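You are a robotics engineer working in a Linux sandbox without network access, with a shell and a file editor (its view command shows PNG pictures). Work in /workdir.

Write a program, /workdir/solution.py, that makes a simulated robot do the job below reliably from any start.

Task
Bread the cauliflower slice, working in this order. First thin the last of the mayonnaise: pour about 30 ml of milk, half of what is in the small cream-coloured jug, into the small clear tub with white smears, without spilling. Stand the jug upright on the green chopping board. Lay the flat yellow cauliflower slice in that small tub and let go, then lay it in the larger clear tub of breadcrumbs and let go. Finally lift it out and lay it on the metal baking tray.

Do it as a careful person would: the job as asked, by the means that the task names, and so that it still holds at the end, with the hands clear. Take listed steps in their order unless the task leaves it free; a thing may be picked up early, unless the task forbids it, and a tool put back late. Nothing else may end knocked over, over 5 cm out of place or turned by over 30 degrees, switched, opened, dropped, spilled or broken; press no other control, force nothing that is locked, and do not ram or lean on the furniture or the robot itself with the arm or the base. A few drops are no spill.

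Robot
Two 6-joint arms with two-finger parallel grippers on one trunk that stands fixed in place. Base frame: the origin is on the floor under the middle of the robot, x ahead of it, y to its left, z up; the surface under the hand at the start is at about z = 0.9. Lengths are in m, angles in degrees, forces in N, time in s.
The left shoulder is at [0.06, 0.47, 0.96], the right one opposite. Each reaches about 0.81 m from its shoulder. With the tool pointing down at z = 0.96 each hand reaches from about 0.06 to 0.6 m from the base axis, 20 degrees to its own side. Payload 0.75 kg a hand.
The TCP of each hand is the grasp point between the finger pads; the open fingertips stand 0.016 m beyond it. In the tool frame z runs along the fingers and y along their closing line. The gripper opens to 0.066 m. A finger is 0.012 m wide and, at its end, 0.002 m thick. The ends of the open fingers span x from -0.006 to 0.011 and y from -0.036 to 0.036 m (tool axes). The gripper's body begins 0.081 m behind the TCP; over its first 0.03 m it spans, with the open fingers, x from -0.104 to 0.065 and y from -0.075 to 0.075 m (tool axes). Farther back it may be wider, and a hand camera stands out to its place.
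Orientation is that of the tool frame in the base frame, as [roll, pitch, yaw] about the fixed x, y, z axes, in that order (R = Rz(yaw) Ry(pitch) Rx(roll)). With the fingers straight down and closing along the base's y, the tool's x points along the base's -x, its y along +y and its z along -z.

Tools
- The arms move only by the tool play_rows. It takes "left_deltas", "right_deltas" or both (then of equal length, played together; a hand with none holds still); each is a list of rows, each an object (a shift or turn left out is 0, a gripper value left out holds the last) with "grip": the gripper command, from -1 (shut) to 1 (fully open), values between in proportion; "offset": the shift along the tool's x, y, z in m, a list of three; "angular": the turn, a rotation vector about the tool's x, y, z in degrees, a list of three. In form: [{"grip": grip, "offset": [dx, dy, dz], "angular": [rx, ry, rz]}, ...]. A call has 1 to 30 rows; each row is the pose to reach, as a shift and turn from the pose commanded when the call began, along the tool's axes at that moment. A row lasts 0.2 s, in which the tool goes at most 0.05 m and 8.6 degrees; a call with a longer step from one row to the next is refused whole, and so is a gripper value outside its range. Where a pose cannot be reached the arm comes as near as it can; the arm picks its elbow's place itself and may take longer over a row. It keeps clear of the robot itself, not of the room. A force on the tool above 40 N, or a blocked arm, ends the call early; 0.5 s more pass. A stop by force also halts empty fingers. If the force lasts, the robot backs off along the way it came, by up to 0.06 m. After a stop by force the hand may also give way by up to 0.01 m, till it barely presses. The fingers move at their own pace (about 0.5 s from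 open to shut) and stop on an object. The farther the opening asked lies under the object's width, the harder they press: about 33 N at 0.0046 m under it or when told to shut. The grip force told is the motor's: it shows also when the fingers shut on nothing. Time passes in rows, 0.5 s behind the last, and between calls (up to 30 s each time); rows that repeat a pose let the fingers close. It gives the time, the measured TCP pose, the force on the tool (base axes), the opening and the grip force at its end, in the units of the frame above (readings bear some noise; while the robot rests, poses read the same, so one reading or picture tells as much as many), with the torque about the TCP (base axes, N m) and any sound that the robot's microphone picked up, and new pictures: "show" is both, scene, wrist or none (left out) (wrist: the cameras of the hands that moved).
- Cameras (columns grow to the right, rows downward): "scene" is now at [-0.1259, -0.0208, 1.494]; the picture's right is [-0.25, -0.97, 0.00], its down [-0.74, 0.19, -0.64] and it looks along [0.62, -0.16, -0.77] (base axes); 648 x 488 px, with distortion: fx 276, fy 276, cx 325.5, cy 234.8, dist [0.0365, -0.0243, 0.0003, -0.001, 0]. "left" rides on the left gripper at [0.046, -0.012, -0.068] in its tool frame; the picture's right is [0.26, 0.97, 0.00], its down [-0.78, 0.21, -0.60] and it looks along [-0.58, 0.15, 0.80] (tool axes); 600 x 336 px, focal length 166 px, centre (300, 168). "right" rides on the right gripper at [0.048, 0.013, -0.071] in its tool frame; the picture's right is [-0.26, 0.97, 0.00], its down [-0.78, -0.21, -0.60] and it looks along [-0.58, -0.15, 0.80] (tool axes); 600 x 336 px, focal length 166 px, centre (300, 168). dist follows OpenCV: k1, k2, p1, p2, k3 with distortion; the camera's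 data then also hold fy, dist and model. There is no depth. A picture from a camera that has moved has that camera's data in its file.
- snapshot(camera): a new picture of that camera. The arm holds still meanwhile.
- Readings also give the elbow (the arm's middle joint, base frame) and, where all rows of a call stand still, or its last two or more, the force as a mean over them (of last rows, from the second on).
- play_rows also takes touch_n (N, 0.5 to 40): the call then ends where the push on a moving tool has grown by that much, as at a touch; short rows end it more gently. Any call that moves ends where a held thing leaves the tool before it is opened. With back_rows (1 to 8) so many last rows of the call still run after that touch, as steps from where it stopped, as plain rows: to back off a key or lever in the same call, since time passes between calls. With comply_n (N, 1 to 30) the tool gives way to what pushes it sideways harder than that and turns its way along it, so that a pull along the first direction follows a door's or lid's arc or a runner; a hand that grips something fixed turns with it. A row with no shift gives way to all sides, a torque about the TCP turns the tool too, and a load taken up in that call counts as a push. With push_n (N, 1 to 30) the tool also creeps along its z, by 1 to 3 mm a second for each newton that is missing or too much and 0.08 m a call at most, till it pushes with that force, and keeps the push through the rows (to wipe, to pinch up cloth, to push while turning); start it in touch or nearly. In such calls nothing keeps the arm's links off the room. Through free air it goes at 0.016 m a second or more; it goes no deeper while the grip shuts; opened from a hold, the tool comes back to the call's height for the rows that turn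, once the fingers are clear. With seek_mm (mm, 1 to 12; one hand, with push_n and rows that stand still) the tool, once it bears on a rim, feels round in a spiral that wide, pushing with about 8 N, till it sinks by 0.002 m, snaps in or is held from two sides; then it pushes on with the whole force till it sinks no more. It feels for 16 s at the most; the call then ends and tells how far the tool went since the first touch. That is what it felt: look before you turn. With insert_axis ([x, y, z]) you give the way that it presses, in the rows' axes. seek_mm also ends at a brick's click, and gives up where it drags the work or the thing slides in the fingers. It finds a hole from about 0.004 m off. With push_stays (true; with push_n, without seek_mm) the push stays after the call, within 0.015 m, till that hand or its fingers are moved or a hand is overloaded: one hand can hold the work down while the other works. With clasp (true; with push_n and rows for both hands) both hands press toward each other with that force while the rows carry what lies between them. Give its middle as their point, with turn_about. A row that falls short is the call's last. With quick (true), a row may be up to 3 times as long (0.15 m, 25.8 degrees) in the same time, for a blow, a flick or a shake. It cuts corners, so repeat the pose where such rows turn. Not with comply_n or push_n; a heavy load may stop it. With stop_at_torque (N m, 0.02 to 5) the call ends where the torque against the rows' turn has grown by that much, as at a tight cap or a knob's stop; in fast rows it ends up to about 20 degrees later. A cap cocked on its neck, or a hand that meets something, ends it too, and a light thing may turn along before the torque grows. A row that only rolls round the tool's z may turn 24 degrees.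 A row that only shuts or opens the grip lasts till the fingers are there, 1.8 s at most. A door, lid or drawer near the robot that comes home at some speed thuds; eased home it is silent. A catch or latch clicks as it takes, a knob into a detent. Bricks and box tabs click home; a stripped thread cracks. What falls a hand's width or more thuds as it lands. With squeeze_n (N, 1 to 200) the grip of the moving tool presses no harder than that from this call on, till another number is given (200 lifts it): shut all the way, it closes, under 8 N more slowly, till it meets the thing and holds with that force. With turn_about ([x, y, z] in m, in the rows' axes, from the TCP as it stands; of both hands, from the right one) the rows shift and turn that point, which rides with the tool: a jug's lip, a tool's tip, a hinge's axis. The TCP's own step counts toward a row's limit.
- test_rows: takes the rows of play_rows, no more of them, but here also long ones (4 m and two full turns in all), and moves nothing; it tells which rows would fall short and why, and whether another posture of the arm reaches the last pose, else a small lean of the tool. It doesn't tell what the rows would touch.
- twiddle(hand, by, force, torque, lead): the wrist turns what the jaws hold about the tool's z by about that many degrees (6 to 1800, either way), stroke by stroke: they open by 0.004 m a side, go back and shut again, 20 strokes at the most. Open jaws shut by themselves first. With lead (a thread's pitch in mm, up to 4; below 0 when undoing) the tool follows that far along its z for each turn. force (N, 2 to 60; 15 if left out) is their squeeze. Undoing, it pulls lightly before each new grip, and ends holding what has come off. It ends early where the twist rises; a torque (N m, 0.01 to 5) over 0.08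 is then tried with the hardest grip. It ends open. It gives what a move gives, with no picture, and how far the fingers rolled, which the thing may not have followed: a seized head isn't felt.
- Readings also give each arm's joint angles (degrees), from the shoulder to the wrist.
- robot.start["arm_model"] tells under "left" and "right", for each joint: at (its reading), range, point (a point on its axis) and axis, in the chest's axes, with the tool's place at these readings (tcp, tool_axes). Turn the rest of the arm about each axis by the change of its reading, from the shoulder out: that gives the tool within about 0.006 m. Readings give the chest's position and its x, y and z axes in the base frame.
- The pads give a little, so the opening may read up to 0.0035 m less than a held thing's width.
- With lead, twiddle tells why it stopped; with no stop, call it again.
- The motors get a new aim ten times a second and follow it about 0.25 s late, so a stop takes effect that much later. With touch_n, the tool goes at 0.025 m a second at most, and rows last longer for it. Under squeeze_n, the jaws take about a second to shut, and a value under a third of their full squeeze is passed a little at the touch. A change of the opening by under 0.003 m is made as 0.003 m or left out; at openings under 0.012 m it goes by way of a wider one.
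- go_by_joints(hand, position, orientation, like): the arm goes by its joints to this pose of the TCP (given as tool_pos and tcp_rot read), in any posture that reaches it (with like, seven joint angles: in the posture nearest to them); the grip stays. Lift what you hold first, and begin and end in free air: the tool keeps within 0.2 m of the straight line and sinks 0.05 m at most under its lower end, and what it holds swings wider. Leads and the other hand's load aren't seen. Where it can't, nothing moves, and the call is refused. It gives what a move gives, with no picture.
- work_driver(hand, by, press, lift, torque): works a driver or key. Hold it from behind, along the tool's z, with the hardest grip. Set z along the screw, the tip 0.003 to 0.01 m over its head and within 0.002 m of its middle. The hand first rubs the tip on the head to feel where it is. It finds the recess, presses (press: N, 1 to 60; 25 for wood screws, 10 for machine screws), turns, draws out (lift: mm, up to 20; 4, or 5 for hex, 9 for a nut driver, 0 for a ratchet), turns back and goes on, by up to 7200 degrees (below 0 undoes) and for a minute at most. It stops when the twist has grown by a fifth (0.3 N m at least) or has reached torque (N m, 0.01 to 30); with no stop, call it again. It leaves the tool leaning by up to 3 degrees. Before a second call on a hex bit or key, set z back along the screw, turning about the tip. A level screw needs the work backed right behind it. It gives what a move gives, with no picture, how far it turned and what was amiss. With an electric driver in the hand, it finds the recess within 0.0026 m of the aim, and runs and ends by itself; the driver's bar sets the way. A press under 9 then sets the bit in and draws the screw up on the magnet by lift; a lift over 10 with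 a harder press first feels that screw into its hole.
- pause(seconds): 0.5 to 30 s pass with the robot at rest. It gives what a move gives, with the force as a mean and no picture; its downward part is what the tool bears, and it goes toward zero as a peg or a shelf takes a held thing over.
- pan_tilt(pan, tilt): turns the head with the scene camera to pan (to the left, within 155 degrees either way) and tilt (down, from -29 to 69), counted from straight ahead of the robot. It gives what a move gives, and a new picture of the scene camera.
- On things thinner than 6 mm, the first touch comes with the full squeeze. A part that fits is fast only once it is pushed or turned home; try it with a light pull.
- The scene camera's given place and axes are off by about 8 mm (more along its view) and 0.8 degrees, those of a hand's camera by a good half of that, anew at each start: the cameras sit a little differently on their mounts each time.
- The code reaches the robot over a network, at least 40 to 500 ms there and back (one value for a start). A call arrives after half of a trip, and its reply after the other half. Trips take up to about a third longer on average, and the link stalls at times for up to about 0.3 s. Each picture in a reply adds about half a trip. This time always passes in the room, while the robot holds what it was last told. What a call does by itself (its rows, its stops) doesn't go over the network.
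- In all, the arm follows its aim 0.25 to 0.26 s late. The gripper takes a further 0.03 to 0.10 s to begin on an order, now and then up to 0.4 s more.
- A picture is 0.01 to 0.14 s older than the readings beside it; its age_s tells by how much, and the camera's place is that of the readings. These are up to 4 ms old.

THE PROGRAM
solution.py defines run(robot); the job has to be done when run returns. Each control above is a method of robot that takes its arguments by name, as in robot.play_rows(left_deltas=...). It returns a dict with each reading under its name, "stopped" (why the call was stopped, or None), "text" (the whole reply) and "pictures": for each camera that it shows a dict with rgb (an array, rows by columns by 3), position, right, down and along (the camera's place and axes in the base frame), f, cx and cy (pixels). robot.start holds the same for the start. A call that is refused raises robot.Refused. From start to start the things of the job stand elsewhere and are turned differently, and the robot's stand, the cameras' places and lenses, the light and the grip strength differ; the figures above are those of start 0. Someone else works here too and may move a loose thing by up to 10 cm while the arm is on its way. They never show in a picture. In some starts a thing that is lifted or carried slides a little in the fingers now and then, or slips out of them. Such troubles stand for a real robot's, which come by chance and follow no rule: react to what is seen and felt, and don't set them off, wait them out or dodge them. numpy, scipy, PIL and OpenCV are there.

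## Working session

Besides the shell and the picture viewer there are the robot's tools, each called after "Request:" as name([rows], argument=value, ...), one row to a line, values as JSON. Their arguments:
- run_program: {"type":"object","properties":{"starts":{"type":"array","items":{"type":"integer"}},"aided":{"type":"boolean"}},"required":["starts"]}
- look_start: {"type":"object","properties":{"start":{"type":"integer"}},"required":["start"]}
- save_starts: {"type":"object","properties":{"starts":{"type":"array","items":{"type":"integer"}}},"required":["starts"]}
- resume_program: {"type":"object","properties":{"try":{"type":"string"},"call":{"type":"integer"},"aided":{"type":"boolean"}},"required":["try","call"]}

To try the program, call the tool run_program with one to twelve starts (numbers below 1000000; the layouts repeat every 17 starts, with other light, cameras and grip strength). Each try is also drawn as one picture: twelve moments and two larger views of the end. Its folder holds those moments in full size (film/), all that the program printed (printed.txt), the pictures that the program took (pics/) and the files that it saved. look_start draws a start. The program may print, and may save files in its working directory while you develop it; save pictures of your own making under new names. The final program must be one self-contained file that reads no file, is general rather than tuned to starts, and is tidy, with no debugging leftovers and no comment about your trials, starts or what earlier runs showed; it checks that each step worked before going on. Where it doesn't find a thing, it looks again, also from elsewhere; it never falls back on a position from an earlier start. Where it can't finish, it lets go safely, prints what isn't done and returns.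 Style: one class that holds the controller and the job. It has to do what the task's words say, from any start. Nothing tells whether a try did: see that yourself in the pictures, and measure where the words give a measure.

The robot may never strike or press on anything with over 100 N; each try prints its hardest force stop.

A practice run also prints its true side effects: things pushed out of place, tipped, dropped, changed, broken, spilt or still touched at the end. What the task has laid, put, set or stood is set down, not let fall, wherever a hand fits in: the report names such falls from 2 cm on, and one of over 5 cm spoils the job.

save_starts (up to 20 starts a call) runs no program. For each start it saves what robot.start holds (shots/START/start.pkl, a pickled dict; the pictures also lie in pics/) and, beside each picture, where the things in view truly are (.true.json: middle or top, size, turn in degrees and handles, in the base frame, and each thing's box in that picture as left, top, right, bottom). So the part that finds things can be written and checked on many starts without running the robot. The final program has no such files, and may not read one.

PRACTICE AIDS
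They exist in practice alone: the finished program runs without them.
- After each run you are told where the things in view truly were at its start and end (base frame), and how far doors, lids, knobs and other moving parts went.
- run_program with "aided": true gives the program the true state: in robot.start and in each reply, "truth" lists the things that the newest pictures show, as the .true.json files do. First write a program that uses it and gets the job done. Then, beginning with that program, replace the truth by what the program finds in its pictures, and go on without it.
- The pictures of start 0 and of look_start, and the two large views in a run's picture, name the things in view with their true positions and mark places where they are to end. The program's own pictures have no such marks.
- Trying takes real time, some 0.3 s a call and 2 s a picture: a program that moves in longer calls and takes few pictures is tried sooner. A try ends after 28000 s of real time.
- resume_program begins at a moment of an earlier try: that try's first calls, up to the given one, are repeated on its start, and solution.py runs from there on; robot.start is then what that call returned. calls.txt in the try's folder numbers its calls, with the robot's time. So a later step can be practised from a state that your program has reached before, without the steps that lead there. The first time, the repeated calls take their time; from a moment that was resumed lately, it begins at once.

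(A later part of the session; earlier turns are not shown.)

Request:
run_program(starts=[125,126,127,128,129,130,131,132,133,134,135,136])

```text
start 125: the program ran to its end; ended at 369 s after 227 calls; force stops 0; side effects: none; picture: runs/056_start125/film.png
truly, at the start (base frame, m): milk jug middle [0.518, -0.19, 0.95], turned 0.0 degrees; mayonnaise tub middle [0.353, -0.295, 0.92], turned 176.0 degrees; chopping board top [0.397, 0.147, 0.907], turned 65.0 degrees; narrow cauliflower slice middle [0.271, -0.118, 0.908], turned -70.0 degrees; mayo tub top [0.353, -0.295, 0.904], turned 176.0 degrees; crumb tub top [0.36, -0.551, 0.904], turned -121.0 degrees; tray top [0.67, -0.4, 0.904], turned -90.0 degrees; crumb tub middle [0.36, -0.551, 0.926], turned -121.0 degrees; kitchen scale tare button middle [0.534, 0.705, 0.919], slid to -0.0 (shut 0.0, open 0.002); baking tray middle [0.67, -0.4, 0.909], turned -90.0 degrees; chopping board middle [0.397, 0.147, 0.903], turned 65.0 degrees; top right drawer unit drawer middle [0.458, -0.55, 0.781], slid to 0.0 (shut 0.0, open 0.475)
truly, at the end (base frame, m): milk jug middle [0.422, 0.165, 0.957], turned 66.0 degrees; mayonnaise tub middle [0.349, -0.297, 0.92], turned 177.0 degrees; chopping board top [0.397, 0.147, 0.907], turned 65.0 degrees; narrow cauliflower slice middle [0.63, -0.458, 0.912], turned -179.0 degrees; mayo tub top [0.349, -0.297, 0.904], turned 177.0 degrees; crumb tub top [0.362, -0.554, 0.904], turned -121.0 degrees; tray top [0.67, -0.4, 0.904], turned -90.0 degrees; crumb tub middle [0.362, -0.554, 0.926], turned -121.0 degrees; kitchen scale tare button middle [0.534, 0.705, 0.919], slid to -0.0 (shut 0.0, open 0.002); top right drawer unit drawer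 middle [0.458, -0.55, 0.781], slid to 0.0 (shut 0.0, open 0.475); top left drawer unit drawer middle [0.458, 0.7, 0.78], slid to 0.0 (shut 0.0, open 0.475)
truly, parts that move: kitchen scale tare button slides from 0 (shut) to 2 (open) mm: -0 at the start, -0 to -0 on the way, -0 at the end; top right drawer unit drawer slides from 0 (shut) to 475 (open) mm: 0 at the start, 0 to 0 on the way, 0 at the end; top left drawer unit drawer slides from 0 (shut) to 475 (open) mm: 0 at the start, 0 to 0 on the way, 0 at the end; second right drawer unit drawer slides from 0 (shut) to 475 (open) mm: 0 at the start, 0 to 0 on the way, 0 at the end; right base cupboard door turns from 0 (shut) to 108 (open) degrees: 0 at the start, 0 to 0 on the way, 0 at the end

start 126: the program ran to its end; ended at 289 s after 198 calls; force stops 0; side effects: none; picture: runs/056_start126/film.png
truly, at the start (base frame, m): milk jug middle [0.568, -0.14, 0.95], turned 0.0 degrees; mayonnaise tub middle [0.376, -0.294, 0.92], turned 179.0 degrees; chopping board top [0.441, 0.23, 0.907], turned 162.0 degrees; narrow cauliflower slice middle [0.36, -0.097, 0.908], turned 66.0 degrees; mayo tub top [0.376, -0.294, 0.904], turned 179.0 degrees; crumb tub top [0.381, -0.521, 0.904], turned 9.0 degrees; tray top [0.72, -0.35, 0.904], turned -90.0 degrees; crumb tub middle [0.381, -0.521, 0.926], turned 9.0 degrees; chopping board middle [0.441, 0.23, 0.903], turned 162.0 degrees
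truly, at the end (base frame, m): milk jug middle [0.335, 0.216, 0.957], turned 70.0 degrees; mayonnaise tub middle [0.375, -0.294, 0.92], turned 179.0 degrees; chopping board top [0.441, 0.23, 0.907], turned 162.0 degrees; narrow cauliflower slice middle [0.679, -0.461, 0.912], turned 0.0 degrees; mayo tub top [0.375, -0.294, 0.904], turned 179.0 degrees; crumb tub top [0.381, -0.521, 0.904], turned 9.0 degrees; tray top [0.72, -0.35, 0.904], turned -90.0 degrees; crumb tub middle [0.381, -0.521, 0.926], turned 9.0 degrees
truly, parts that move: top right drawer unit drawer slides from 0 (shut) to 475 (open) mm: 0 at the start, 0 to 0 on the way, 0 at the end; second right drawer unit drawer slides from 0 (shut) to 475 (open) mm: 0 at the start, 0 to 0 on the way, 0 at the end; right base cupboard door turns from 0 (shut) to 108 (open) degrees: 0 at the start, 0 to 0 on the way, 0 at the end; third right drawer unit drawer slides from 0 (shut) to 475 (open) mm: 0 at the start, 0 to 0 on the way, 0 at the end

start 127: the program ran to its end; ended at 269 s after 197 calls; force stops 0; side effects: none; picture: runs/056_start127/film.png
truly, at the start (base frame, m): milk jug middle [0.568, -0.09, 0.95], turned 0.0 degrees; mayonnaise tub middle [0.496, -0.221, 0.92], turned -180.0 degrees; chopping board top [0.438, 0.248, 0.907], turned -155.0 degrees; narrow cauliflower slice middle [0.33, -0.052, 0.908], turned -93.0 degrees; mayo tub top [0.496, -0.221, 0.904], turned -180.0 degrees; crumb tub top [0.402, -0.524, 0.904], turned -94.0 degrees; tray top [0.72, -0.3, 0.904], turned -90.0 degrees; crumb tub middle [0.402, -0.524, 0.926], turned -94.0 degrees; chopping board middle [0.438, 0.248, 0.903], turned -155.0 degrees
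truly, at the end (base frame, m): milk jug middle [0.395, 0.197, 0.957], turned 65.0 degrees; mayonnaise tub middle [0.495, -0.223, 0.92], turned -180.0 degrees; chopping board top [0.438, 0.248, 0.907], turned -155.0 degrees; narrow cauliflower slice middle [0.681, -0.406, 0.912], turned -174.0 degrees; mayo tub top [0.495, -0.223, 0.904], turned -180.0 degrees; crumb tub top [0.401, -0.526, 0.904], turned -94.0 degrees; tray top [0.72, -0.3, 0.904], turned -90.0 degrees; crumb tub middle [0.401, -0.526, 0.926], turned -94.0 degrees
truly, parts that move: top right drawer unit drawer slides from 0 (shut) to 475 (open) mm: 0 at the start, 0 to 0 on the way, 0 at the end; second right drawer unit drawer slides from 0 (shut) to 475 (open) mm: 0 at the start, 0 to 0 on the way, 0 at the end; right base cupboard door turns from 0 (shut) to 108 (open) degrees: 0 at the start, 0 to 0 on the way, 0 at the end; third right drawer unit drawer slides from 0 (shut) to 475 (open) mm: 0 at the start, 0 to 0 on the way, 0 at the end

start 128: the program ran to its end; ended at 302 s after 179 calls; force stops 0; side effects: none; picture: runs/056_start128/film.png
truly, at the start (base frame, m): milk jug middle [0.518, -0.14, 0.95], turned 0.0 degrees; mayonnaise tub middle [0.424, -0.279, 0.92], turned 173.0 degrees; chopping board top [0.488, 0.159, 0.907], turned 2.0 degrees; narrow cauliflower slice middle [0.283, -0.084, 0.908], turned -25.0 degrees; mayo tub top [0.424, -0.279, 0.904], turned 173.0 degrees; crumb tub top [0.332, -0.525, 0.904], turned 173.0 degrees; tray top [0.67, -0.35, 0.904], turned -90.0 degrees; crumb tub middle [0.332, -0.525, 0.926], turned 173.0 degrees; top right drawer unit drawer middle [0.459, -0.5, 0.781], slid to 0.0 (shut 0.0, open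 0.475); baking tray middle [0.67, -0.35, 0.909], turned -90.0 degrees; chopping board middle [0.488, 0.159, 0.903], turned 2.0 degrees
truly, at the end (base frame, m): milk jug middle [0.463, 0.146, 0.957], turned 46.0 degrees; mayonnaise tub middle [0.422, -0.279, 0.92], turned 172.0 degrees; narrow cauliflower slice middle [0.623, -0.461, 0.912], turned -5.0 degrees; mayo tub top [0.422, -0.279, 0.904], turned 172.0 degrees; crumb tub top [0.333, -0.525, 0.904], turned 173.0 degrees; tray top [0.67, -0.35, 0.904], turned -90.0 degrees; crumb tub middle [0.333, -0.525, 0.926], turned 173.0 degrees; kitchen scale tare button middle [0.534, 0.755, 0.919], slid to -0.0 (shut 0.0, open 0.002); top right drawer unit drawer middle [0.459, -0.5, 0.781], slid to 0.0 (shut 0.0, open 0.475)
truly, parts that move: top right drawer unit drawer slides from 0 (shut) to 475 (open) mm: 0 at the start, 0 to 0 on the way, 0 at the end; kitchen scale tare button slides from 0 (shut) to 2 (open) mm: -0 at the start, -0 to -0 on the way, -0 at the end; second right drawer unit drawer slides from 0 (shut) to 475 (open) mm: 0 at the start, 0 to 0 on the way, 0 at the end; right base cupboard door turns from 0 (shut) to 108 (open) degrees: 0 at the start, 0 to 0 on the way, 0 at the end

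start 129: the program ran to its end; ended at 340 s after 201 calls; force stops 0; side effects: none; picture: runs/056_start129/film.png
truly, at the start (base frame, m): milk jug middle [0.518, -0.09, 0.95], turned 0.0 degrees; mayonnaise tub middle [0.313, -0.229, 0.92], turned 95.0 degrees; chopping board top [0.466, 0.17, 0.907], turned 6.0 degrees; narrow cauliflower slice middle [0.344, -0.036, 0.908], turned 127.0 degrees; mayo tub top [0.313, -0.229, 0.904], turned 95.0 degrees; crumb tub top [0.329, -0.487, 0.904], turned 114.0 degrees; tray top [0.67, -0.3, 0.904], turned -90.0 degrees; crumb tub middle [0.329, -0.487, 0.926], turned 114.0 degrees; top right drawer unit drawer middle [0.459, -0.45, 0.781], slid to 0.0 (shut 0.0, open 0.475); baking tray middle [0.67, -0.3, 0.909], turned -90.0 degrees; chopping board middle [0.466, 0.17, 0.903], turned 6.0 degrees
truly, at the end (base frame, m): milk jug middle [0.418, 0.197, 0.957], turned 55.0 degrees; mayonnaise tub middle [0.312, -0.228, 0.92], turned 95.0 degrees; narrow cauliflower slice middle [0.615, -0.409, 0.912], turned 4.0 degrees; mayo tub top [0.312, -0.228, 0.904], turned 95.0 degrees; crumb tub top [0.329, -0.489, 0.904], turned 114.0 degrees; tray top [0.67, -0.3, 0.904], turned -90.0 degrees; crumb tub middle [0.329, -0.489, 0.926], turned 114.0 degrees; top right drawer unit drawer middle [0.459, -0.45, 0.781], slid to 0.0 (shut 0.0, open 0.475)
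truly, parts that move: top right drawer unit drawer slides from 0 (shut) to 475 (open) mm: 0 at the start, 0 to 0 on the way, 0 at the end; second right drawer unit drawer slides from 0 (shut) to 475 (open) mm: 0 at the start, 0 to 0 on the way, 0 at the end; right base cupboard door turns from 0 (shut) to 108 (open) degrees: 0 at the start, 0 to 0 on the way, 0 at the end

start 130: the program ran to its end; ended at 305 s after 199 calls; force stops 0; side effects: none; picture: runs/056_start130/film.png
truly, at the start (base frame, m): milk jug middle [0.518, -0.04, 0.95], turned 0.0 degrees; mayonnaise tub middle [0.42, -0.17, 0.92], turned -90.0 degrees; chopping board top [0.378, 0.273, 0.907], turned 10.0 degrees; narrow cauliflower slice middle [0.375, -0.038, 0.908], turned -171.0 degrees; mayo tub top [0.42, -0.17, 0.904], turned -90.0 degrees; crumb tub top [0.333, -0.421, 0.904], turned -2.0 degrees; tray top [0.67, -0.25, 0.904], turned -90.0 degrees; crumb tub middle [0.333, -0.421, 0.926], turned -2.0 degrees; chopping board middle [0.378, 0.273, 0.903], turned 10.0 degrees; top right drawer unit drawer middle [0.459, -0.4, 0.781], slid to 0.0 (shut 0.0, open 0.475)
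truly, at the end (base frame, m): milk jug middle [0.315, 0.233, 0.957], turned 66.0 degrees; mayonnaise tub middle [0.417, -0.17, 0.92], turned -90.0 degrees; chopping board top [0.378, 0.273, 0.907], turned 10.0 degrees; narrow cauliflower slice middle [0.62, -0.351, 0.912], turned 178.0 degrees; mayo tub top [0.417, -0.17, 0.904], turned -90.0 degrees; crumb tub top [0.333, -0.419, 0.904], turned -1.0 degrees; tray top [0.67, -0.25, 0.904], turned -90.0 degrees; crumb tub middle [0.333, -0.419, 0.926], turned -1.0 degrees; kitchen scale tare button middle [0.534, 0.855, 0.919], slid to -0.0 (shut 0.0, open 0.002); chopping board middle [0.378, 0.273, 0.903], turned 10.0 degrees
truly, parts that move: top right drawer unit drawer slides from 0 (shut) to 475 (open) mm: 0 at the start, 0 to 0 on the way, 0 at the end; kitchen scale tare button slides from 0 (shut) to 2 (open) mm: -0 at the start, -0 to -0 on the way, -0 at the end; second right drawer unit drawer slides from 0 (shut) to 475 (open) mm: 0 at the start, 0 to 0 on the way, 0 at the end; right base cupboard door turns from 0 (shut) to 108 (open) degrees: 0 at the start, 0 to 0 on the way, 0 at the end

start 131: the program ran to its end; ended at 291 s after 203 calls; force stops 0; side effects: none; picture: runs/056_start131/film.png
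truly, at the start (base frame, m): milk jug middle [0.518, -0.14, 0.95], turned 0.0 degrees; mayonnaise tub middle [0.419, -0.282, 0.92], turned -179.0 degrees; chopping board top [0.358, 0.176, 0.907], turned 154.0 degrees; narrow cauliflower slice middle [0.338, -0.126, 0.908], turned -91.0 degrees; mayo tub top [0.419, -0.282, 0.904], turned -179.0 degrees; crumb tub top [0.322, -0.57, 0.904], turned 92.0 degrees; tray top [0.67, -0.35, 0.904], turned -90.0 degrees; crumb tub middle [0.322, -0.57, 0.926], turned 92.0 degrees; chopping board middle [0.358, 0.176, 0.903], turned 154.0 degrees; top right drawer unit drawer middle [0.459, -0.5, 0.781], slid to 0.0 (shut 0.0, open 0.475); kitchen scale tare button middle [0.534, 0.755, 0.919], slid to -0.0 (shut 0.0, open 0.002)
truly, at the end (base frame, m): milk jug middle [0.295, 0.222, 0.957], turned 66.0 degrees; mayonnaise tub middle [0.417, -0.286, 0.92], turned -178.0 degrees; chopping board top [0.358, 0.176, 0.907], turned 154.0 degrees; narrow cauliflower slice middle [0.626, -0.459, 0.912], turned 178.0 degrees; mayo tub top [0.417, -0.286, 0.904], turned -178.0 degrees; crumb tub top [0.322, -0.572, 0.904], turned 92.0 degrees; tray top [0.67, -0.35, 0.904], turned -90.0 degrees; crumb tub middle [0.322, -0.572, 0.926], turned 92.0 degrees; kitchen scale tare button middle [0.534, 0.755, 0.919], slid to -0.0 (shut 0.0, open 0.002); top right drawer unit drawer middle [0.459, -0.5, 0.781], slid to 0.0 (shut 0.0, open 0.475)
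truly, parts that move: top right drawer unit drawer slides from 0 (shut) to 475 (open) mm: 0 at the start, 0 to 0 on the way, 0 at the end; kitchen scale tare button slides from 0 (shut) to 2 (open) mm: -0 at the start, -0 to -0 on the way, -0 at the end; second right drawer unit drawer slides from 0 (shut) to 475 (open) mm: 0 at the start, 0 to 0 on the way, 0 at the end; right base cupboard door turns from 0 (shut) to 108 (open) degrees: 0 at the start, 0 to 0 on the way, 0 at the end

start 132: the program ran to its end; ended at 301 s after 209 calls; force stops 0; side effects: none; picture: runs/056_start132/film.png
truly, at the start (base frame, m): milk jug middle [0.518, -0.04, 0.95], turned 0.0 degrees; mayonnaise tub middle [0.405, -0.182, 0.92], turned -4.0 degrees; chopping board top [0.358, 0.309, 0.907], turned -176.0 degrees; narrow cauliflower slice middle [0.39, -0.009, 0.908], turned -106.0 degrees; mayo tub top [0.405, -0.182, 0.904], turned -4.0 degrees; crumb tub top [0.342, -0.428, 0.904], turned 54.0 degrees; tray top [0.67, -0.25, 0.904], turned -90.0 degrees; crumb tub middle [0.342, -0.428, 0.926], turned 54.0 degrees; chopping board middle [0.358, 0.309, 0.903], turned -176.0 degrees; top right drawer unit drawer middle [0.459, -0.4, 0.781], slid to 0.0 (shut 0.0, open 0.475); baking tray middle [0.67, -0.25, 0.909], turned -90.0 degrees
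truly, at the end (base frame, m): milk jug middle [0.27, 0.256, 0.957], turned 72.0 degrees; mayonnaise tub middle [0.404, -0.184, 0.92], turned -4.0 degrees; chopping board top [0.358, 0.309, 0.907], turned -176.0 degrees; narrow cauliflower slice middle [0.631, -0.357, 0.912], turned -169.0 degrees; mayo tub top [0.404, -0.184, 0.904], turned -4.0 degrees; crumb tub top [0.343, -0.429, 0.904], turned 54.0 degrees; tray top [0.67, -0.25, 0.904], turned -90.0 degrees; crumb tub middle [0.343, -0.429, 0.926], turned 54.0 degrees; chopping board middle [0.358, 0.309, 0.903], turned -176.0 degrees
truly, parts that move: top right drawer unit drawer slides from 0 (shut) to 475 (open) mm: 0 at the start, 0 to 0 on the way, 0 at the end; kitchen scale tare button slides from 0 (shut) to 2 (open) mm: -0 at the start, -0 to -0 on the way, -0 at the end; second right drawer unit drawer slides from 0 (shut) to 475 (open) mm: 0 at the start, 0 to 0 on the way, 0 at the end

start 133: the program ran to its end; ended at 299 s after 181 calls; force stops 0; side effects: none; picture: runs/056_start133/film.png
truly, at the start (base frame, m): milk jug middle [0.518, -0.04, 0.95], turned 0.0 degrees; mayonnaise tub middle [0.42, -0.17, 0.92], turned -90.0 degrees; chopping board top [0.464, 0.231, 0.907], turned 8.0 degrees; narrow cauliflower slice middle [0.311, -0.012, 0.908], turned -153.0 degrees; mayo tub top [0.42, -0.17, 0.904], turned -90.0 degrees; crumb tub top [0.35, -0.386, 0.904], turned -74.0 degrees; tray top [0.67, -0.25, 0.904], turned -90.0 degrees; crumb tub middle [0.35, -0.386, 0.926], turned -74.0 degrees; chopping board middle [0.464, 0.231, 0.903], turned 8.0 degrees; top right drawer unit drawer middle [0.459, -0.4, 0.781], slid to 0.0 (shut 0.0, open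 0.475)
truly, at the end (base frame, m): milk jug middle [0.402, 0.195, 0.957], turned 72.0 degrees; mayonnaise tub middle [0.419, -0.172, 0.92], turned -89.0 degrees; chopping board top [0.464, 0.231, 0.907], turned 8.0 degrees; narrow cauliflower slice middle [0.628, -0.357, 0.912], turned -171.0 degrees; mayo tub top [0.419, -0.172, 0.904], turned -89.0 degrees; crumb tub top [0.349, -0.387, 0.904], turned -74.0 degrees; tray top [0.67, -0.25, 0.904], turned -90.0 degrees; crumb tub middle [0.349, -0.387, 0.926], turned -74.0 degrees
truly, parts that move: top right drawer unit drawer slides from 0 (shut) to 475 (open) mm: 0 at the start, 0 to 0 on the way, 0 at the end; kitchen scale tare button slides from 0 (shut) to 2 (open) mm: -0 at the start, -0 to -0 on the way, -0 at the end; second right drawer unit drawer slides from 0 (shut) to 475 (open) mm: 0 at the start, 0 to 0 on the way, 0 at the end; right base cupboard door turns from 0 (shut) to 108 (open) degrees: 0 at the start, 0 to 0 on the way, 0 at the end; third right drawer unit drawer slides from 0 (shut) to 475 (open) mm: 0 at the start, 0 to 0 on the way, 0 at the end

start 134: the program ran to its end; ended at 332 s after 192 calls; force stops 0; side effects: none; picture: runs/056_start134/film.png
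truly, at the start (base frame, m): milk jug middle [0.518, -0.04, 0.95], turned 0.0 degrees; mayonnaise tub middle [0.421, -0.179, 0.92], turned 171.0 degrees; chopping board top [0.373, 0.325, 0.907], turned -164.0 degrees; narrow cauliflower slice middle [0.283, 0.017, 0.908], turned 148.0 degrees; mayo tub top [0.421, -0.179, 0.904], turned 171.0 degrees; crumb tub top [0.373, -0.466, 0.904], turned 91.0 degrees; tray top [0.67, -0.25, 0.904], turned -90.0 degrees; chopping board middle [0.373, 0.325, 0.903], turned -164.0 degrees; crumb tub middle [0.373, -0.466, 0.926], turned 91.0 degrees; baking tray middle [0.67, -0.25, 0.909], turned -90.0 degrees
truly, at the end (base frame, m): milk jug middle [0.308, 0.258, 0.957], turned 64.0 degrees; mayonnaise tub middle [0.42, -0.18, 0.92], turned 171.0 degrees; chopping board top [0.373, 0.325, 0.907], turned -164.0 degrees; narrow cauliflower slice middle [0.63, -0.356, 0.912], turned 8.0 degrees; mayo tub top [0.42, -0.18, 0.904], turned 171.0 degrees; crumb tub top [0.376, -0.464, 0.904], turned 91.0 degrees; tray top [0.67, -0.25, 0.904], turned -90.0 degrees; crumb tub middle [0.376, -0.464, 0.926], turned 91.0 degrees; chopping board middle [0.373, 0.325, 0.903], turned -164.0 degrees; kitchen scale tare button middle [0.534, 0.855, 0.919], slid to -0.0 (shut 0.0, open 0.002)
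truly, parts that move: kitchen scale tare button slides from 0 (shut) to 2 (open) mm: -0 at the start, -0 to -0 on the way, -0 at the end; top right drawer unit drawer slides from 0 (shut) to 475 (open) mm: 0 at the start, 0 to 0 on the way, 0 at the end; second right drawer unit drawer slides from 0 (shut) to 475 (open) mm: 0 at the start, 0 to 0 on the way, 0 at the end; right base cupboard door turns from 0 (shut) to 108 (open) degrees: 0 at the start, 0 to 0 on the way, 0 at the end

start 135: the program ran to its end; ended at 265 s after 194 calls; force stops 0; side effects: none; picture: runs/056_start135/film.png
truly, at the start (base frame, m): milk jug middle [0.518, -0.09, 0.95], turned 0.0 degrees; mayonnaise tub middle [0.376, -0.236, 0.92], turned -10.0 degrees; chopping board top [0.403, 0.25, 0.907], turned 99.0 degrees; narrow cauliflower slice middle [0.388, -0.055, 0.908], turned -74.0 degrees; mayo tub top [0.376, -0.236, 0.904], turned -10.0 degrees; crumb tub top [0.354, -0.568, 0.904], turned -91.0 degrees; tray top [0.67, -0.3, 0.904], turned -90.0 degrees; chopping board middle [0.403, 0.25, 0.903], turned 99.0 degrees; crumb tub middle [0.354, -0.568, 0.926], turned -91.0 degrees
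truly, at the end (base frame, m): milk jug middle [0.376, 0.19, 0.957], turned 69.0 degrees; mayonnaise tub middle [0.377, -0.237, 0.92], turned -9.0 degrees; chopping board top [0.403, 0.25, 0.907], turned 99.0 degrees; narrow cauliflower slice middle [0.626, -0.405, 0.912], turned -175.0 degrees; mayo tub top [0.377, -0.237, 0.904], turned -9.0 degrees; crumb tub top [0.354, -0.569, 0.904], turned -91.0 degrees; tray top [0.67, -0.3, 0.904], turned -90.0 degrees; crumb tub middle [0.354, -0.569, 0.926], turned -91.0 degrees; top right drawer unit drawer middle [0.459, -0.45, 0.781], slid to 0.0 (shut 0.0, open 0.475)
truly, parts that move: top right drawer unit drawer slides from 0 (shut) to 475 (open) mm: 0 at the start, 0 to 0 on the way, 0 at the end; second right drawer unit drawer slides from 0 (shut) to 475 (open) mm: 0 at the start, 0 to 0 on the way, 0 at the end; right base cupboard door turns from 0 (shut) to 108 (open) degrees: 0 at the start, 0 to 0 on the way, 0 at the end

start 136: the program ran to its end; ended at 274 s after 188 calls; force stops 0; side effects: none; picture: runs/056_start136/film.png
truly, at the start (base frame, m): milk jug middle [0.518, -0.04, 0.95], turned 0.0 degrees; mayonnaise tub middle [0.42, -0.17, 0.92], turned -90.0 degrees; chopping board top [0.388, 0.211, 0.907], turned 16.0 degrees; narrow cauliflower slice middle [0.3, -0.01, 0.908], turned 67.0 degrees; mayo tub top [0.42, -0.17, 0.904], turned -90.0 degrees; crumb tub top [0.336, -0.48, 0.904], turned -87.0 degrees; tray top [0.67, -0.25, 0.904], turned -90.0 degrees; crumb tub middle [0.336, -0.48, 0.926], turned -87.0 degrees; chopping board middle [0.388, 0.211, 0.903], turned 16.0 degrees; top right drawer unit drawer middle [0.459, -0.4, 0.781], slid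 to 0.0 (shut 0.0, open 0.475)
truly, at the end (base frame, m): milk jug middle [0.317, 0.228, 0.957], turned 77.0 degrees; mayonnaise tub middle [0.418, -0.172, 0.92], turned -90.0 degrees; chopping board top [0.388, 0.211, 0.907], turned 16.0 degrees; narrow cauliflower slice middle [0.629, -0.356, 0.912], turned 7.0 degrees; mayo tub top [0.418, -0.172, 0.904], turned -90.0 degrees; crumb tub top [0.338, -0.479, 0.904], turned -87.0 degrees; tray top [0.67, -0.25, 0.904], turned -90.0 degrees; crumb tub middle [0.338, -0.479, 0.926], turned -87.0 degrees
truly, parts that move: top right drawer unit drawer slides from 0 (shut) to 475 (open) mm: 0 at the start, 0 to 0 on the way, 0 at the end; second right drawer unit drawer slides from 0 (shut) to 475 (open) mm: 0 at the start, 0 to 0 on the way, 0 at the end; right base cupboard door turns from 0 (shut) to 108 (open) degrees: 0 at the start, 0 to 0 on the way, 0 at the end
```

```bash
cd /workdir; for s in $(seq 125 136); do d=runs/056_start$s; echo "$s printed:[$(cat $d/printed.txt)] wrist pics: $(ls $d/pics/*right.png | wc -l) scene: $(ls $d/pics/*scene.png | wc -l) joints: $(grep -c go_by_joints $d/calls.txt) pauses: $(grep -c pause $d/calls.txt)"; done; cat crop.py; python crop.py v/a.png 3 1.0 90,110,540,330 $(for s in $(seq 125 136); do ls runs/056_start$s/pics/*scene.png | tail -1; done)
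```

```text
125 printed:[] wrist pics: 30 scene: 50 joints: 14 pauses: 2
126 printed:[] wrist pics: 24 scene: 48 joints: 11 pauses: 2
127 printed:[] wrist pics: 24 scene: 46 joints: 11 pauses: 2
128 printed:[] wrist pics: 24 scene: 46 joints: 11 pauses: 2
129 printed:[] wrist pics: 24 scene: 47 joints: 11 pauses: 2
130 printed:[] wrist pics: 26 scene: 48 joints: 12 pauses: 2
131 printed:[] wrist pics: 26 scene: 47 joints: 12 pauses: 2
132 printed:[] wrist pics: 26 scene: 48 joints: 11 pauses: 2
133 printed:[] wrist pics: 24 scene: 46 joints: 11 pauses: 2
134 printed:[] wrist pics: 24 scene: 46 joints: 11 pauses: 2
135 printed:[] wrist pics: 24 scene: 46 joints: 11 pauses: 2
136 printed:[] wrist pics: 24 scene: 47 joints: 11 pauses: 2
import sys
from PIL import Image, ImageDraw
out=sys.argv[1]; cols=int(sys.argv[2]); sc=float(sys.argv[3]); box=tuple(map(int,sys.argv[4].split(','))); fs=sys.argv[5:]
ims=[Image.open(f).convert('RGB').crop(box) for f in fs]
w=int(ims[0].width*sc); h=int(ims[0].height*sc)
W=Image.new('RGB',(w*cols,h*((len(ims)+cols-1)//cols)))
for k,(i,f) in enumerate(zip(ims,fs)):
    i=i.resize((w,h),Image.BICUBIC); ImageDraw.Draw(i).text((3,3),f.split('/')[-1],fill=(255,0,255))
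    W.paste(i,((k%cols)*w,(k//cols)*h))
W.save(out)
```

View /workdir/v/a.png

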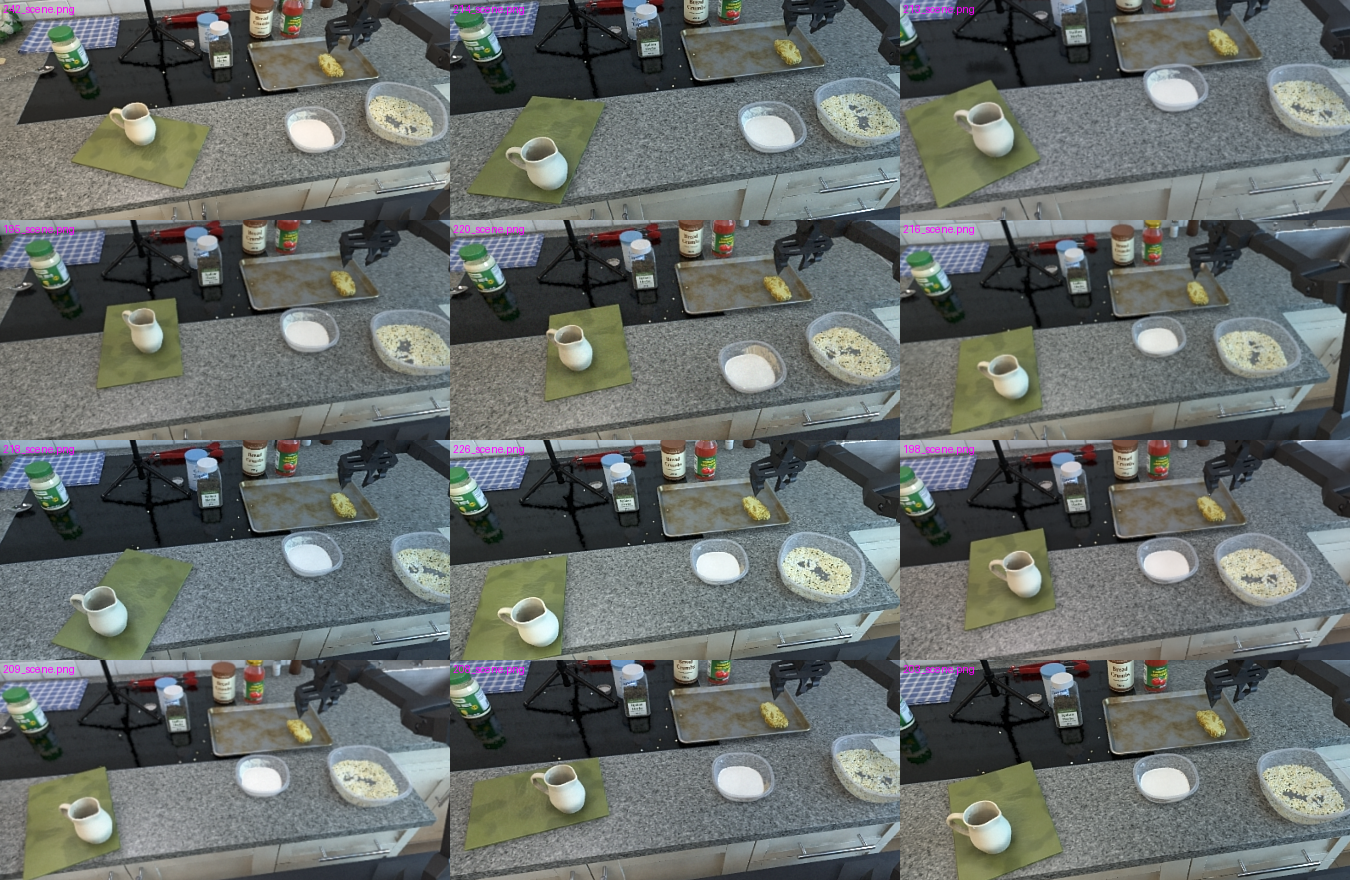

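```bash
cd /workdir && cmp solution.py final_b.py && echo same; ls; ls -d */ | head -50; cat crop.py
```

```text
same
ba.py
cal5.pkl
cams3.pkl
crop.py
dev.py
devbase.py
e1.py
e2.py
e3.py
ed.py
fin.py
final_a.py
final_b.py
final_try.py
finfit.py
jugfit.py
k1.py
k10.py
k11.py
k12.py
k13.py
k14.py
k2.py
k3.py
k4.py
k5.py
k6.py
k7.py
k8.py
k9.py
kin.py
lay.py
ld.py
log.txt
mk.sh
mont.py
offs.py
p0.py
p0_a.py
p0_b.py
p0_v2.py
p0_v3.py
p0_v4.py
p0_v5.py
p0_v6.py
p0_v7.py
p0b.py
p0b_a.py
p0b_b.py
p0b_v1.py
p0b_v2.py
p0b_v3.py
p0b_v4.py
p0b_v5.py
p0b_v6.py
p0b_v7.py
p1.py
p1_a.py
p1_b.py
p1_old.py
p1_v1.py
p1_v2.py
p1_v3.py
p1_v4.py
p1_v5.py
p1_v6.py
p1_v7.py
p2.py
p2_a.py
p2_b.py
p2_old.py
p2_v1.py
p2_v2.py
p2_v3.py
p2_v4.py
p2_v5.py
p2_v6.py
p2_v7.py
p3.py
p3_a.py
p3_b.py
p3_v1.py
p3_v2.py
p3_v3.py
p3_v4.py
p3_v5.py
p3_v6.py
p3_v7.py
pics
reg.py
reg3.pkl
reg3.py
rp.py
runs
shapes.py
shots
solution.py
start0
t1.py
t10.py
t11.py
t12.py
t13.py
t14.py
t15.py
t16.py
t17.py
t18.py
t19.py
t2.py
t20.py
t21.py
t22.py
t23.py
t24.py
t25.py
t26.py
t27.py
t28.py
t29.py
t3.py
t30.py
t31.py
t32.py
t33.py
t34.py
t35.py
t36.py
t37.py
t4.py
t5.py
t6.py
t7.py
t8.py
t9.py
tidy1.py
tidy2.py
tr.py
v
vis.py
x0.py
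x1.py
x10.py
x11.py
x12.py
x13.py
x14.py
x15.py
x16.py
x17.py
x18.py
x19.py
x19a.py
x19b.py
x2.py
x20.py
x3.py
x4.py
x5.py
x6.py
x7.py
x8.py
x9.py
pics/
runs/
shots/
start0/
v/
import sys
from PIL import Image, ImageDraw
out=sys.argv[1]; cols=int(sys.argv[2]); sc=float(sys.argv[3]); box=tuple(map(int,sys.argv[4].split(','))); fs=sys.argv[5:]
ims=[Image.open(f).convert('RGB').crop(box) for f in fs]
w=int(ims[0].width*sc); h=int(ims[0].height*sc)
W=Image.new('RGB',(w*cols,h*((len(ims)+cols-1)//cols)))
for k,(i,f) in enumerate(zip(ims,fs)):
    i=i.resize((w,h),Image.BICUBIC); ImageDraw.Draw(i).text((3,3),f.split('/')[-1],fill=(255,0,255))
    W.paste(i,((k%cols)*w,(k//cols)*h))
W.save(out)
```

```bash
cd /workdir && find . -maxdepth 2 -type d -name '*056*' | sort | head -20
```

```text
./runs/056_start125
./runs/056_start126
./runs/056_start127
./runs/056_start128
./runs/056_start129
./runs/056_start130
./runs/056_start131
./runs/056_start132
./runs/056_start133
./runs/056_start134
./runs/056_start135
./runs/056_start136
```

```bash
cd /workdir && for s in 125 126 130 131 132; do echo == $s; ls runs/056_start$s; ls runs/056_start$s/pics | grep png | tr '\n' ' '; echo; done; cut -c1-110 runs/056_start126/calls.txt | head -150
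```

```text
== 125
calls.txt
film
film.png
pics
printed.txt
solution.py
000_left.png 000_right.png 000_scene.png 003_scene.png 005_right.png 008_right.png 010_right.png 013_scene.png 015_right.png 016_scene.png 020_right.png 022_right.png 025_right.png 030_right.png 034_scene.png 038_right.png 052_right.png 053_scene.png 056_scene.png 058_scene.png 060_scene.png 062_scene.png 064_scene.png 066_scene.png 068_scene.png 070_scene.png 072_scene.png 074_scene.png 076_scene.png 078_scene.png 080_scene.png 082_scene.png 084_scene.png 086_scene.png 088_scene.png 090_scene.png 092_scene.png 094_scene.png 096_scene.png 098_scene.png 104_scene.png 105_scene.png 106_scene.png 107_scene.png 110_right.png 111_scene.png 122_scene.png 123_scene.png 127_scene.png 130_right.png 134_right.png 144_scene.png 146_right.png 151_right.png 157_scene.png 159_scene.png 160_right.png 168_scene.png 169_right.png 171_scene.png 173_right.png 175_right.png 186_scene.png 188_right.png 190_right.png 201_scene.png 203_right.png 205_right.png 210_scene.png 212_scene.png 213_right.png 220_scene.png 221_right.png 223_scene.png 225_right.png 227_right.png 232_scene.png 234_scene.png 235_right.png 242_scene.png 243_right.png 
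== 126
calls.txt
film
film.png
pics
printed.txt
solution.py
000_left.png 000_right.png 000_scene.png 003_scene.png 005_right.png 008_right.png 010_right.png 013_scene.png 015_right.png 016_scene.png 020_right.png 022_right.png 024_right.png 031_right.png 035_scene.png 039_right.png 053_right.png 054_scene.png 069_scene.png 071_scene.png 073_scene.png 075_scene.png 077_scene.png 079_scene.png 081_scene.png 083_scene.png 085_scene.png 087_scene.png 089_scene.png 091_scene.png 093_scene.png 095_scene.png 097_scene.png 099_scene.png 101_scene.png 103_scene.png 105_scene.png 107_scene.png 109_scene.png 111_scene.png 113_scene.png 119_scene.png 120_scene.png 121_scene.png 122_scene.png 126_right.png 127_scene.png 138_scene.png 139_scene.png 143_scene.png 146_right.png 149_right.png 155_scene.png 157_scene.png 158_right.png 167_scene.png 168_right.png 170_scene.png 172_right.png 174_right.png 180_scene.png 182_scene.png 183_right.png 191_scene.png 192_right.png 194_scene.png 196_right.png 198_right.png 204_scene.png 206_scene.png 207_right.png 214_scene.png 215_right.png 
== 130
calls.txt
film
film.png
pics
printed.txt
solution.py
000_left.png 000_right.png 000_scene.png 003_scene.png 005_right.png 008_right.png 011_right.png 014_scene.png 016_right.png 017_scene.png 021_right.png 023_right.png 026_right.png 031_right.png 035_scene.png 039_right.png 053_right.png 054_scene.png 059_scene.png 061_scene.png 063_scene.png 065_scene.png 067_scene.png 069_scene.png 071_scene.png 073_scene.png 075_scene.png 077_scene.png 079_scene.png 081_scene.png 083_scene.png 085_scene.png 087_scene.png 089_scene.png 091_scene.png 093_scene.png 095_scene.png 097_scene.png 099_scene.png 105_scene.png 106_scene.png 107_scene.png 108_scene.png 111_right.png 112_scene.png 124_scene.png 125_scene.png 129_scene.png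 132_right.png 135_right.png 141_scene.png 143_scene.png 144_right.png 152_scene.png 153_right.png 155_scene.png 157_right.png 159_right.png 165_scene.png 167_scene.png 168_right.png 175_scene.png 176_right.png 178_scene.png 180_right.png 182_right.png 188_scene.png 195_scene.png 197_right.png 199_right.png 205_scene.png 207_scene.png 208_right.png 216_scene.png 217_right.png 
== 131
calls.txt
film
film.png
pics
printed.txt
solution.py
000_left.png 000_right.png 000_scene.png 003_scene.png 005_right.png 008_right.png 010_right.png 013_scene.png 015_right.png 016_scene.png 020_right.png 022_right.png 024_right.png 035_right.png 039_scene.png 043_right.png 057_right.png 058_scene.png 064_scene.png 066_scene.png 068_scene.png 070_scene.png 072_scene.png 074_scene.png 076_scene.png 078_scene.png 080_scene.png 082_scene.png 084_scene.png 086_scene.png 088_scene.png 090_scene.png 092_scene.png 094_scene.png 096_scene.png 098_scene.png 100_scene.png 102_scene.png 104_scene.png 110_scene.png 111_scene.png 112_scene.png 113_scene.png 117_right.png 118_scene.png 130_scene.png 131_scene.png 135_scene.png 138_right.png 142_right.png 147_scene.png 150_right.png 153_right.png 159_scene.png 161_scene.png 162_right.png 172_scene.png 173_right.png 175_scene.png 177_right.png 179_right.png 185_scene.png 187_scene.png 188_right.png 195_scene.png 196_right.png 198_scene.png 200_right.png 202_right.png 208_scene.png 210_scene.png 211_right.png 218_scene.png 219_right.png 
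== 132
calls.txt
film
film.png
pics
printed.txt
solution.py
000_left.png 000_right.png 000_scene.png 003_scene.png 005_right.png 008_right.png 010_right.png 013_scene.png 015_right.png 016_scene.png 020_right.png 022_right.png 026_right.png 031_right.png 035_scene.png 039_right.png 053_right.png 054_scene.png 069_scene.png 071_scene.png 073_scene.png 075_scene.png 077_scene.png 079_scene.png 081_scene.png 083_scene.png 085_scene.png 087_scene.png 089_scene.png 091_scene.png 093_scene.png 095_scene.png 097_scene.png 099_scene.png 101_scene.png 103_scene.png 105_scene.png 107_scene.png 109_scene.png 111_scene.png 113_scene.png 119_scene.png 120_scene.png 121_scene.png 122_scene.png 125_right.png 126_scene.png 137_scene.png 138_scene.png 142_scene.png 145_right.png 148_right.png 152_right.png 154_right.png 160_scene.png 162_scene.png 163_right.png 173_scene.png 174_right.png 176_scene.png 178_right.png 182_right.png 188_scene.png 190_scene.png 191_right.png 203_scene.png 204_right.png 206_scene.png 208_right.png 210_right.png 216_scene.png 218_scene.png 219_right.png 226_scene.png 227_right.png 
1 1.4 s go_by_joints
2 3.5 s go_by_joints
3 4.7 s pan_tilt
4 7.7 s go_by_joints
5 7.8 s snapshot
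6 12.9 s go_by_joints
7 13.1 s snapshot
8 17.4 s go_by_joints
9 17.6 s snapshot
10 22.1 s play_rows
11 22.2 s snapshot
12 25.0 s go_by_joints
13 25.1 s snapshot
14 27.8 s snapshot
15 32.9 s play_rows
16 34.5 s play_rows
17 34.6 s snapshot
18 36.3 s play_rows
19 36.4 s snapshot
20 37.8 s play_rows
21 37.9 s snapshot
22 40.4 s play_rows
23 41.2 s play_rows
24 43.9 s play_rows
25 46.3 s play_rows
26 46.5 s snapshot
27 47.6 s play_rows
28 51.2 s play_rows
29 51.4 s snapshot
30 56.7 s play_rows
31 58.4 s play_rows
32 58.5 s snapshot
33 63.5 s play_rows
34 64.4 s play_rows
35 65.2 s play_rows
36 66.1 s play_rows
37 66.9 s play_rows
38 67.7 s play_rows
39 68.6 s play_rows
40 69.4 s play_rows
41 70.2 s play_rows
42 71.1 s play_rows
43 71.9 s play_rows
44 72.0 s snapshot
45 72.4 s snapshot
46 75.4 s play_rows
47 76.2 s play_rows
48 77.1 s play_rows
49 77.9 s play_rows
50 78.8 s play_rows
51 79.6 s play_rows
52 80.4 s play_rows
53 81.3 s play_rows
54 82.1 s play_rows
55 82.9 s play_rows
56 83.8 s play_rows
57 85.4 s play_rows
58 85.5 s snapshot
59 87.6 s play_rows
60 87.7 s snapshot
61 89.7 s play_rows
62 89.8 s snapshot
63 91.9 s play_rows
64 92.1 s snapshot
65 94.2 s play_rows
66 94.3 s snapshot
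67 96.5 s play_rows
68 96.6 s snapshot
69 98.8 s play_rows
70 98.9 s snapshot
71 101.0 s play_rows
72 101.1 s snapshot
73 102.9 s play_rows
74 103.0 s snapshot
75 105.3 s play_rows
76 105.4 s snapshot
77 107.1 s play_rows
78 107.2 s snapshot
79 109.4 s play_rows
80 109.5 s snapshot
81 111.7 s play_rows
82 111.8 s snapshot
83 114.2 s play_rows
84 114.3 s snapshot
85 116.3 s play_rows
86 116.4 s snapshot
87 118.2 s play_rows
88 118.3 s snapshot
89 119.9 s play_rows
90 120.2 s snapshot
91 122.0 s play_rows
92 122.1 s snapshot
93 123.9 s play_rows
94 124.0 s snapshot
95 125.9 s play_rows
96 126.0 s snapshot
97 127.8 s play_rows
98 127.9 s snapshot
99 129.8 s play_rows
100 129.9 s snapshot
101 131.8 s play_rows
102 131.9 s snapshot
103 136.0 s pause
104 138.7 s play_rows
105 140.4 s pause
106 146.2 s play_rows
107 146.3 s snapshot
108 146.5 s snapshot
109 147.4 s snapshot
110 147.7 s snapshot
111 158.3 s play_rows
112 159.5 s play_rows
113 159.6 s snapshot
114 160.0 s snapshot
115 162.0 s play_rows
116 163.9 s play_rows
117 164.7 s play_rows
118 165.8 s play_rows
119 166.6 s play_rows
120 167.6 s play_rows
121 171.5 s play_rows
122 172.8 s play_rows
123 174.6 s go_by_joints
124 174.7 s snapshot
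125 175.1 s snapshot
126 176.7 s play_rows
127 179.0 s go_by_joints
128 181.4 s go_by_joints
129 181.6 s snapshot
130 184.6 s go_by_joints
131 186.0 s play_rows
132 186.1 s snapshot
133 189.7 s play_rows
134 190.5 s play_rows
135 190.6 s snapshot
136 192.6 s play_rows
137 195.5 s play_rows
138 197.5 s play_rows
139 199.4 s play_rows
140 199.6 s snapshot
141 203.4 s play_rows
142 203.6 s snapshot
143 203.8 s snapshot
144 206.7 s play_rows
145 207.6 s play_rows
146 210.5 s play_rows
147 211.5 s play_rows
148 212.8 s play_rows
149 214.6 s play_rows
150 216.5 s play_rows
```

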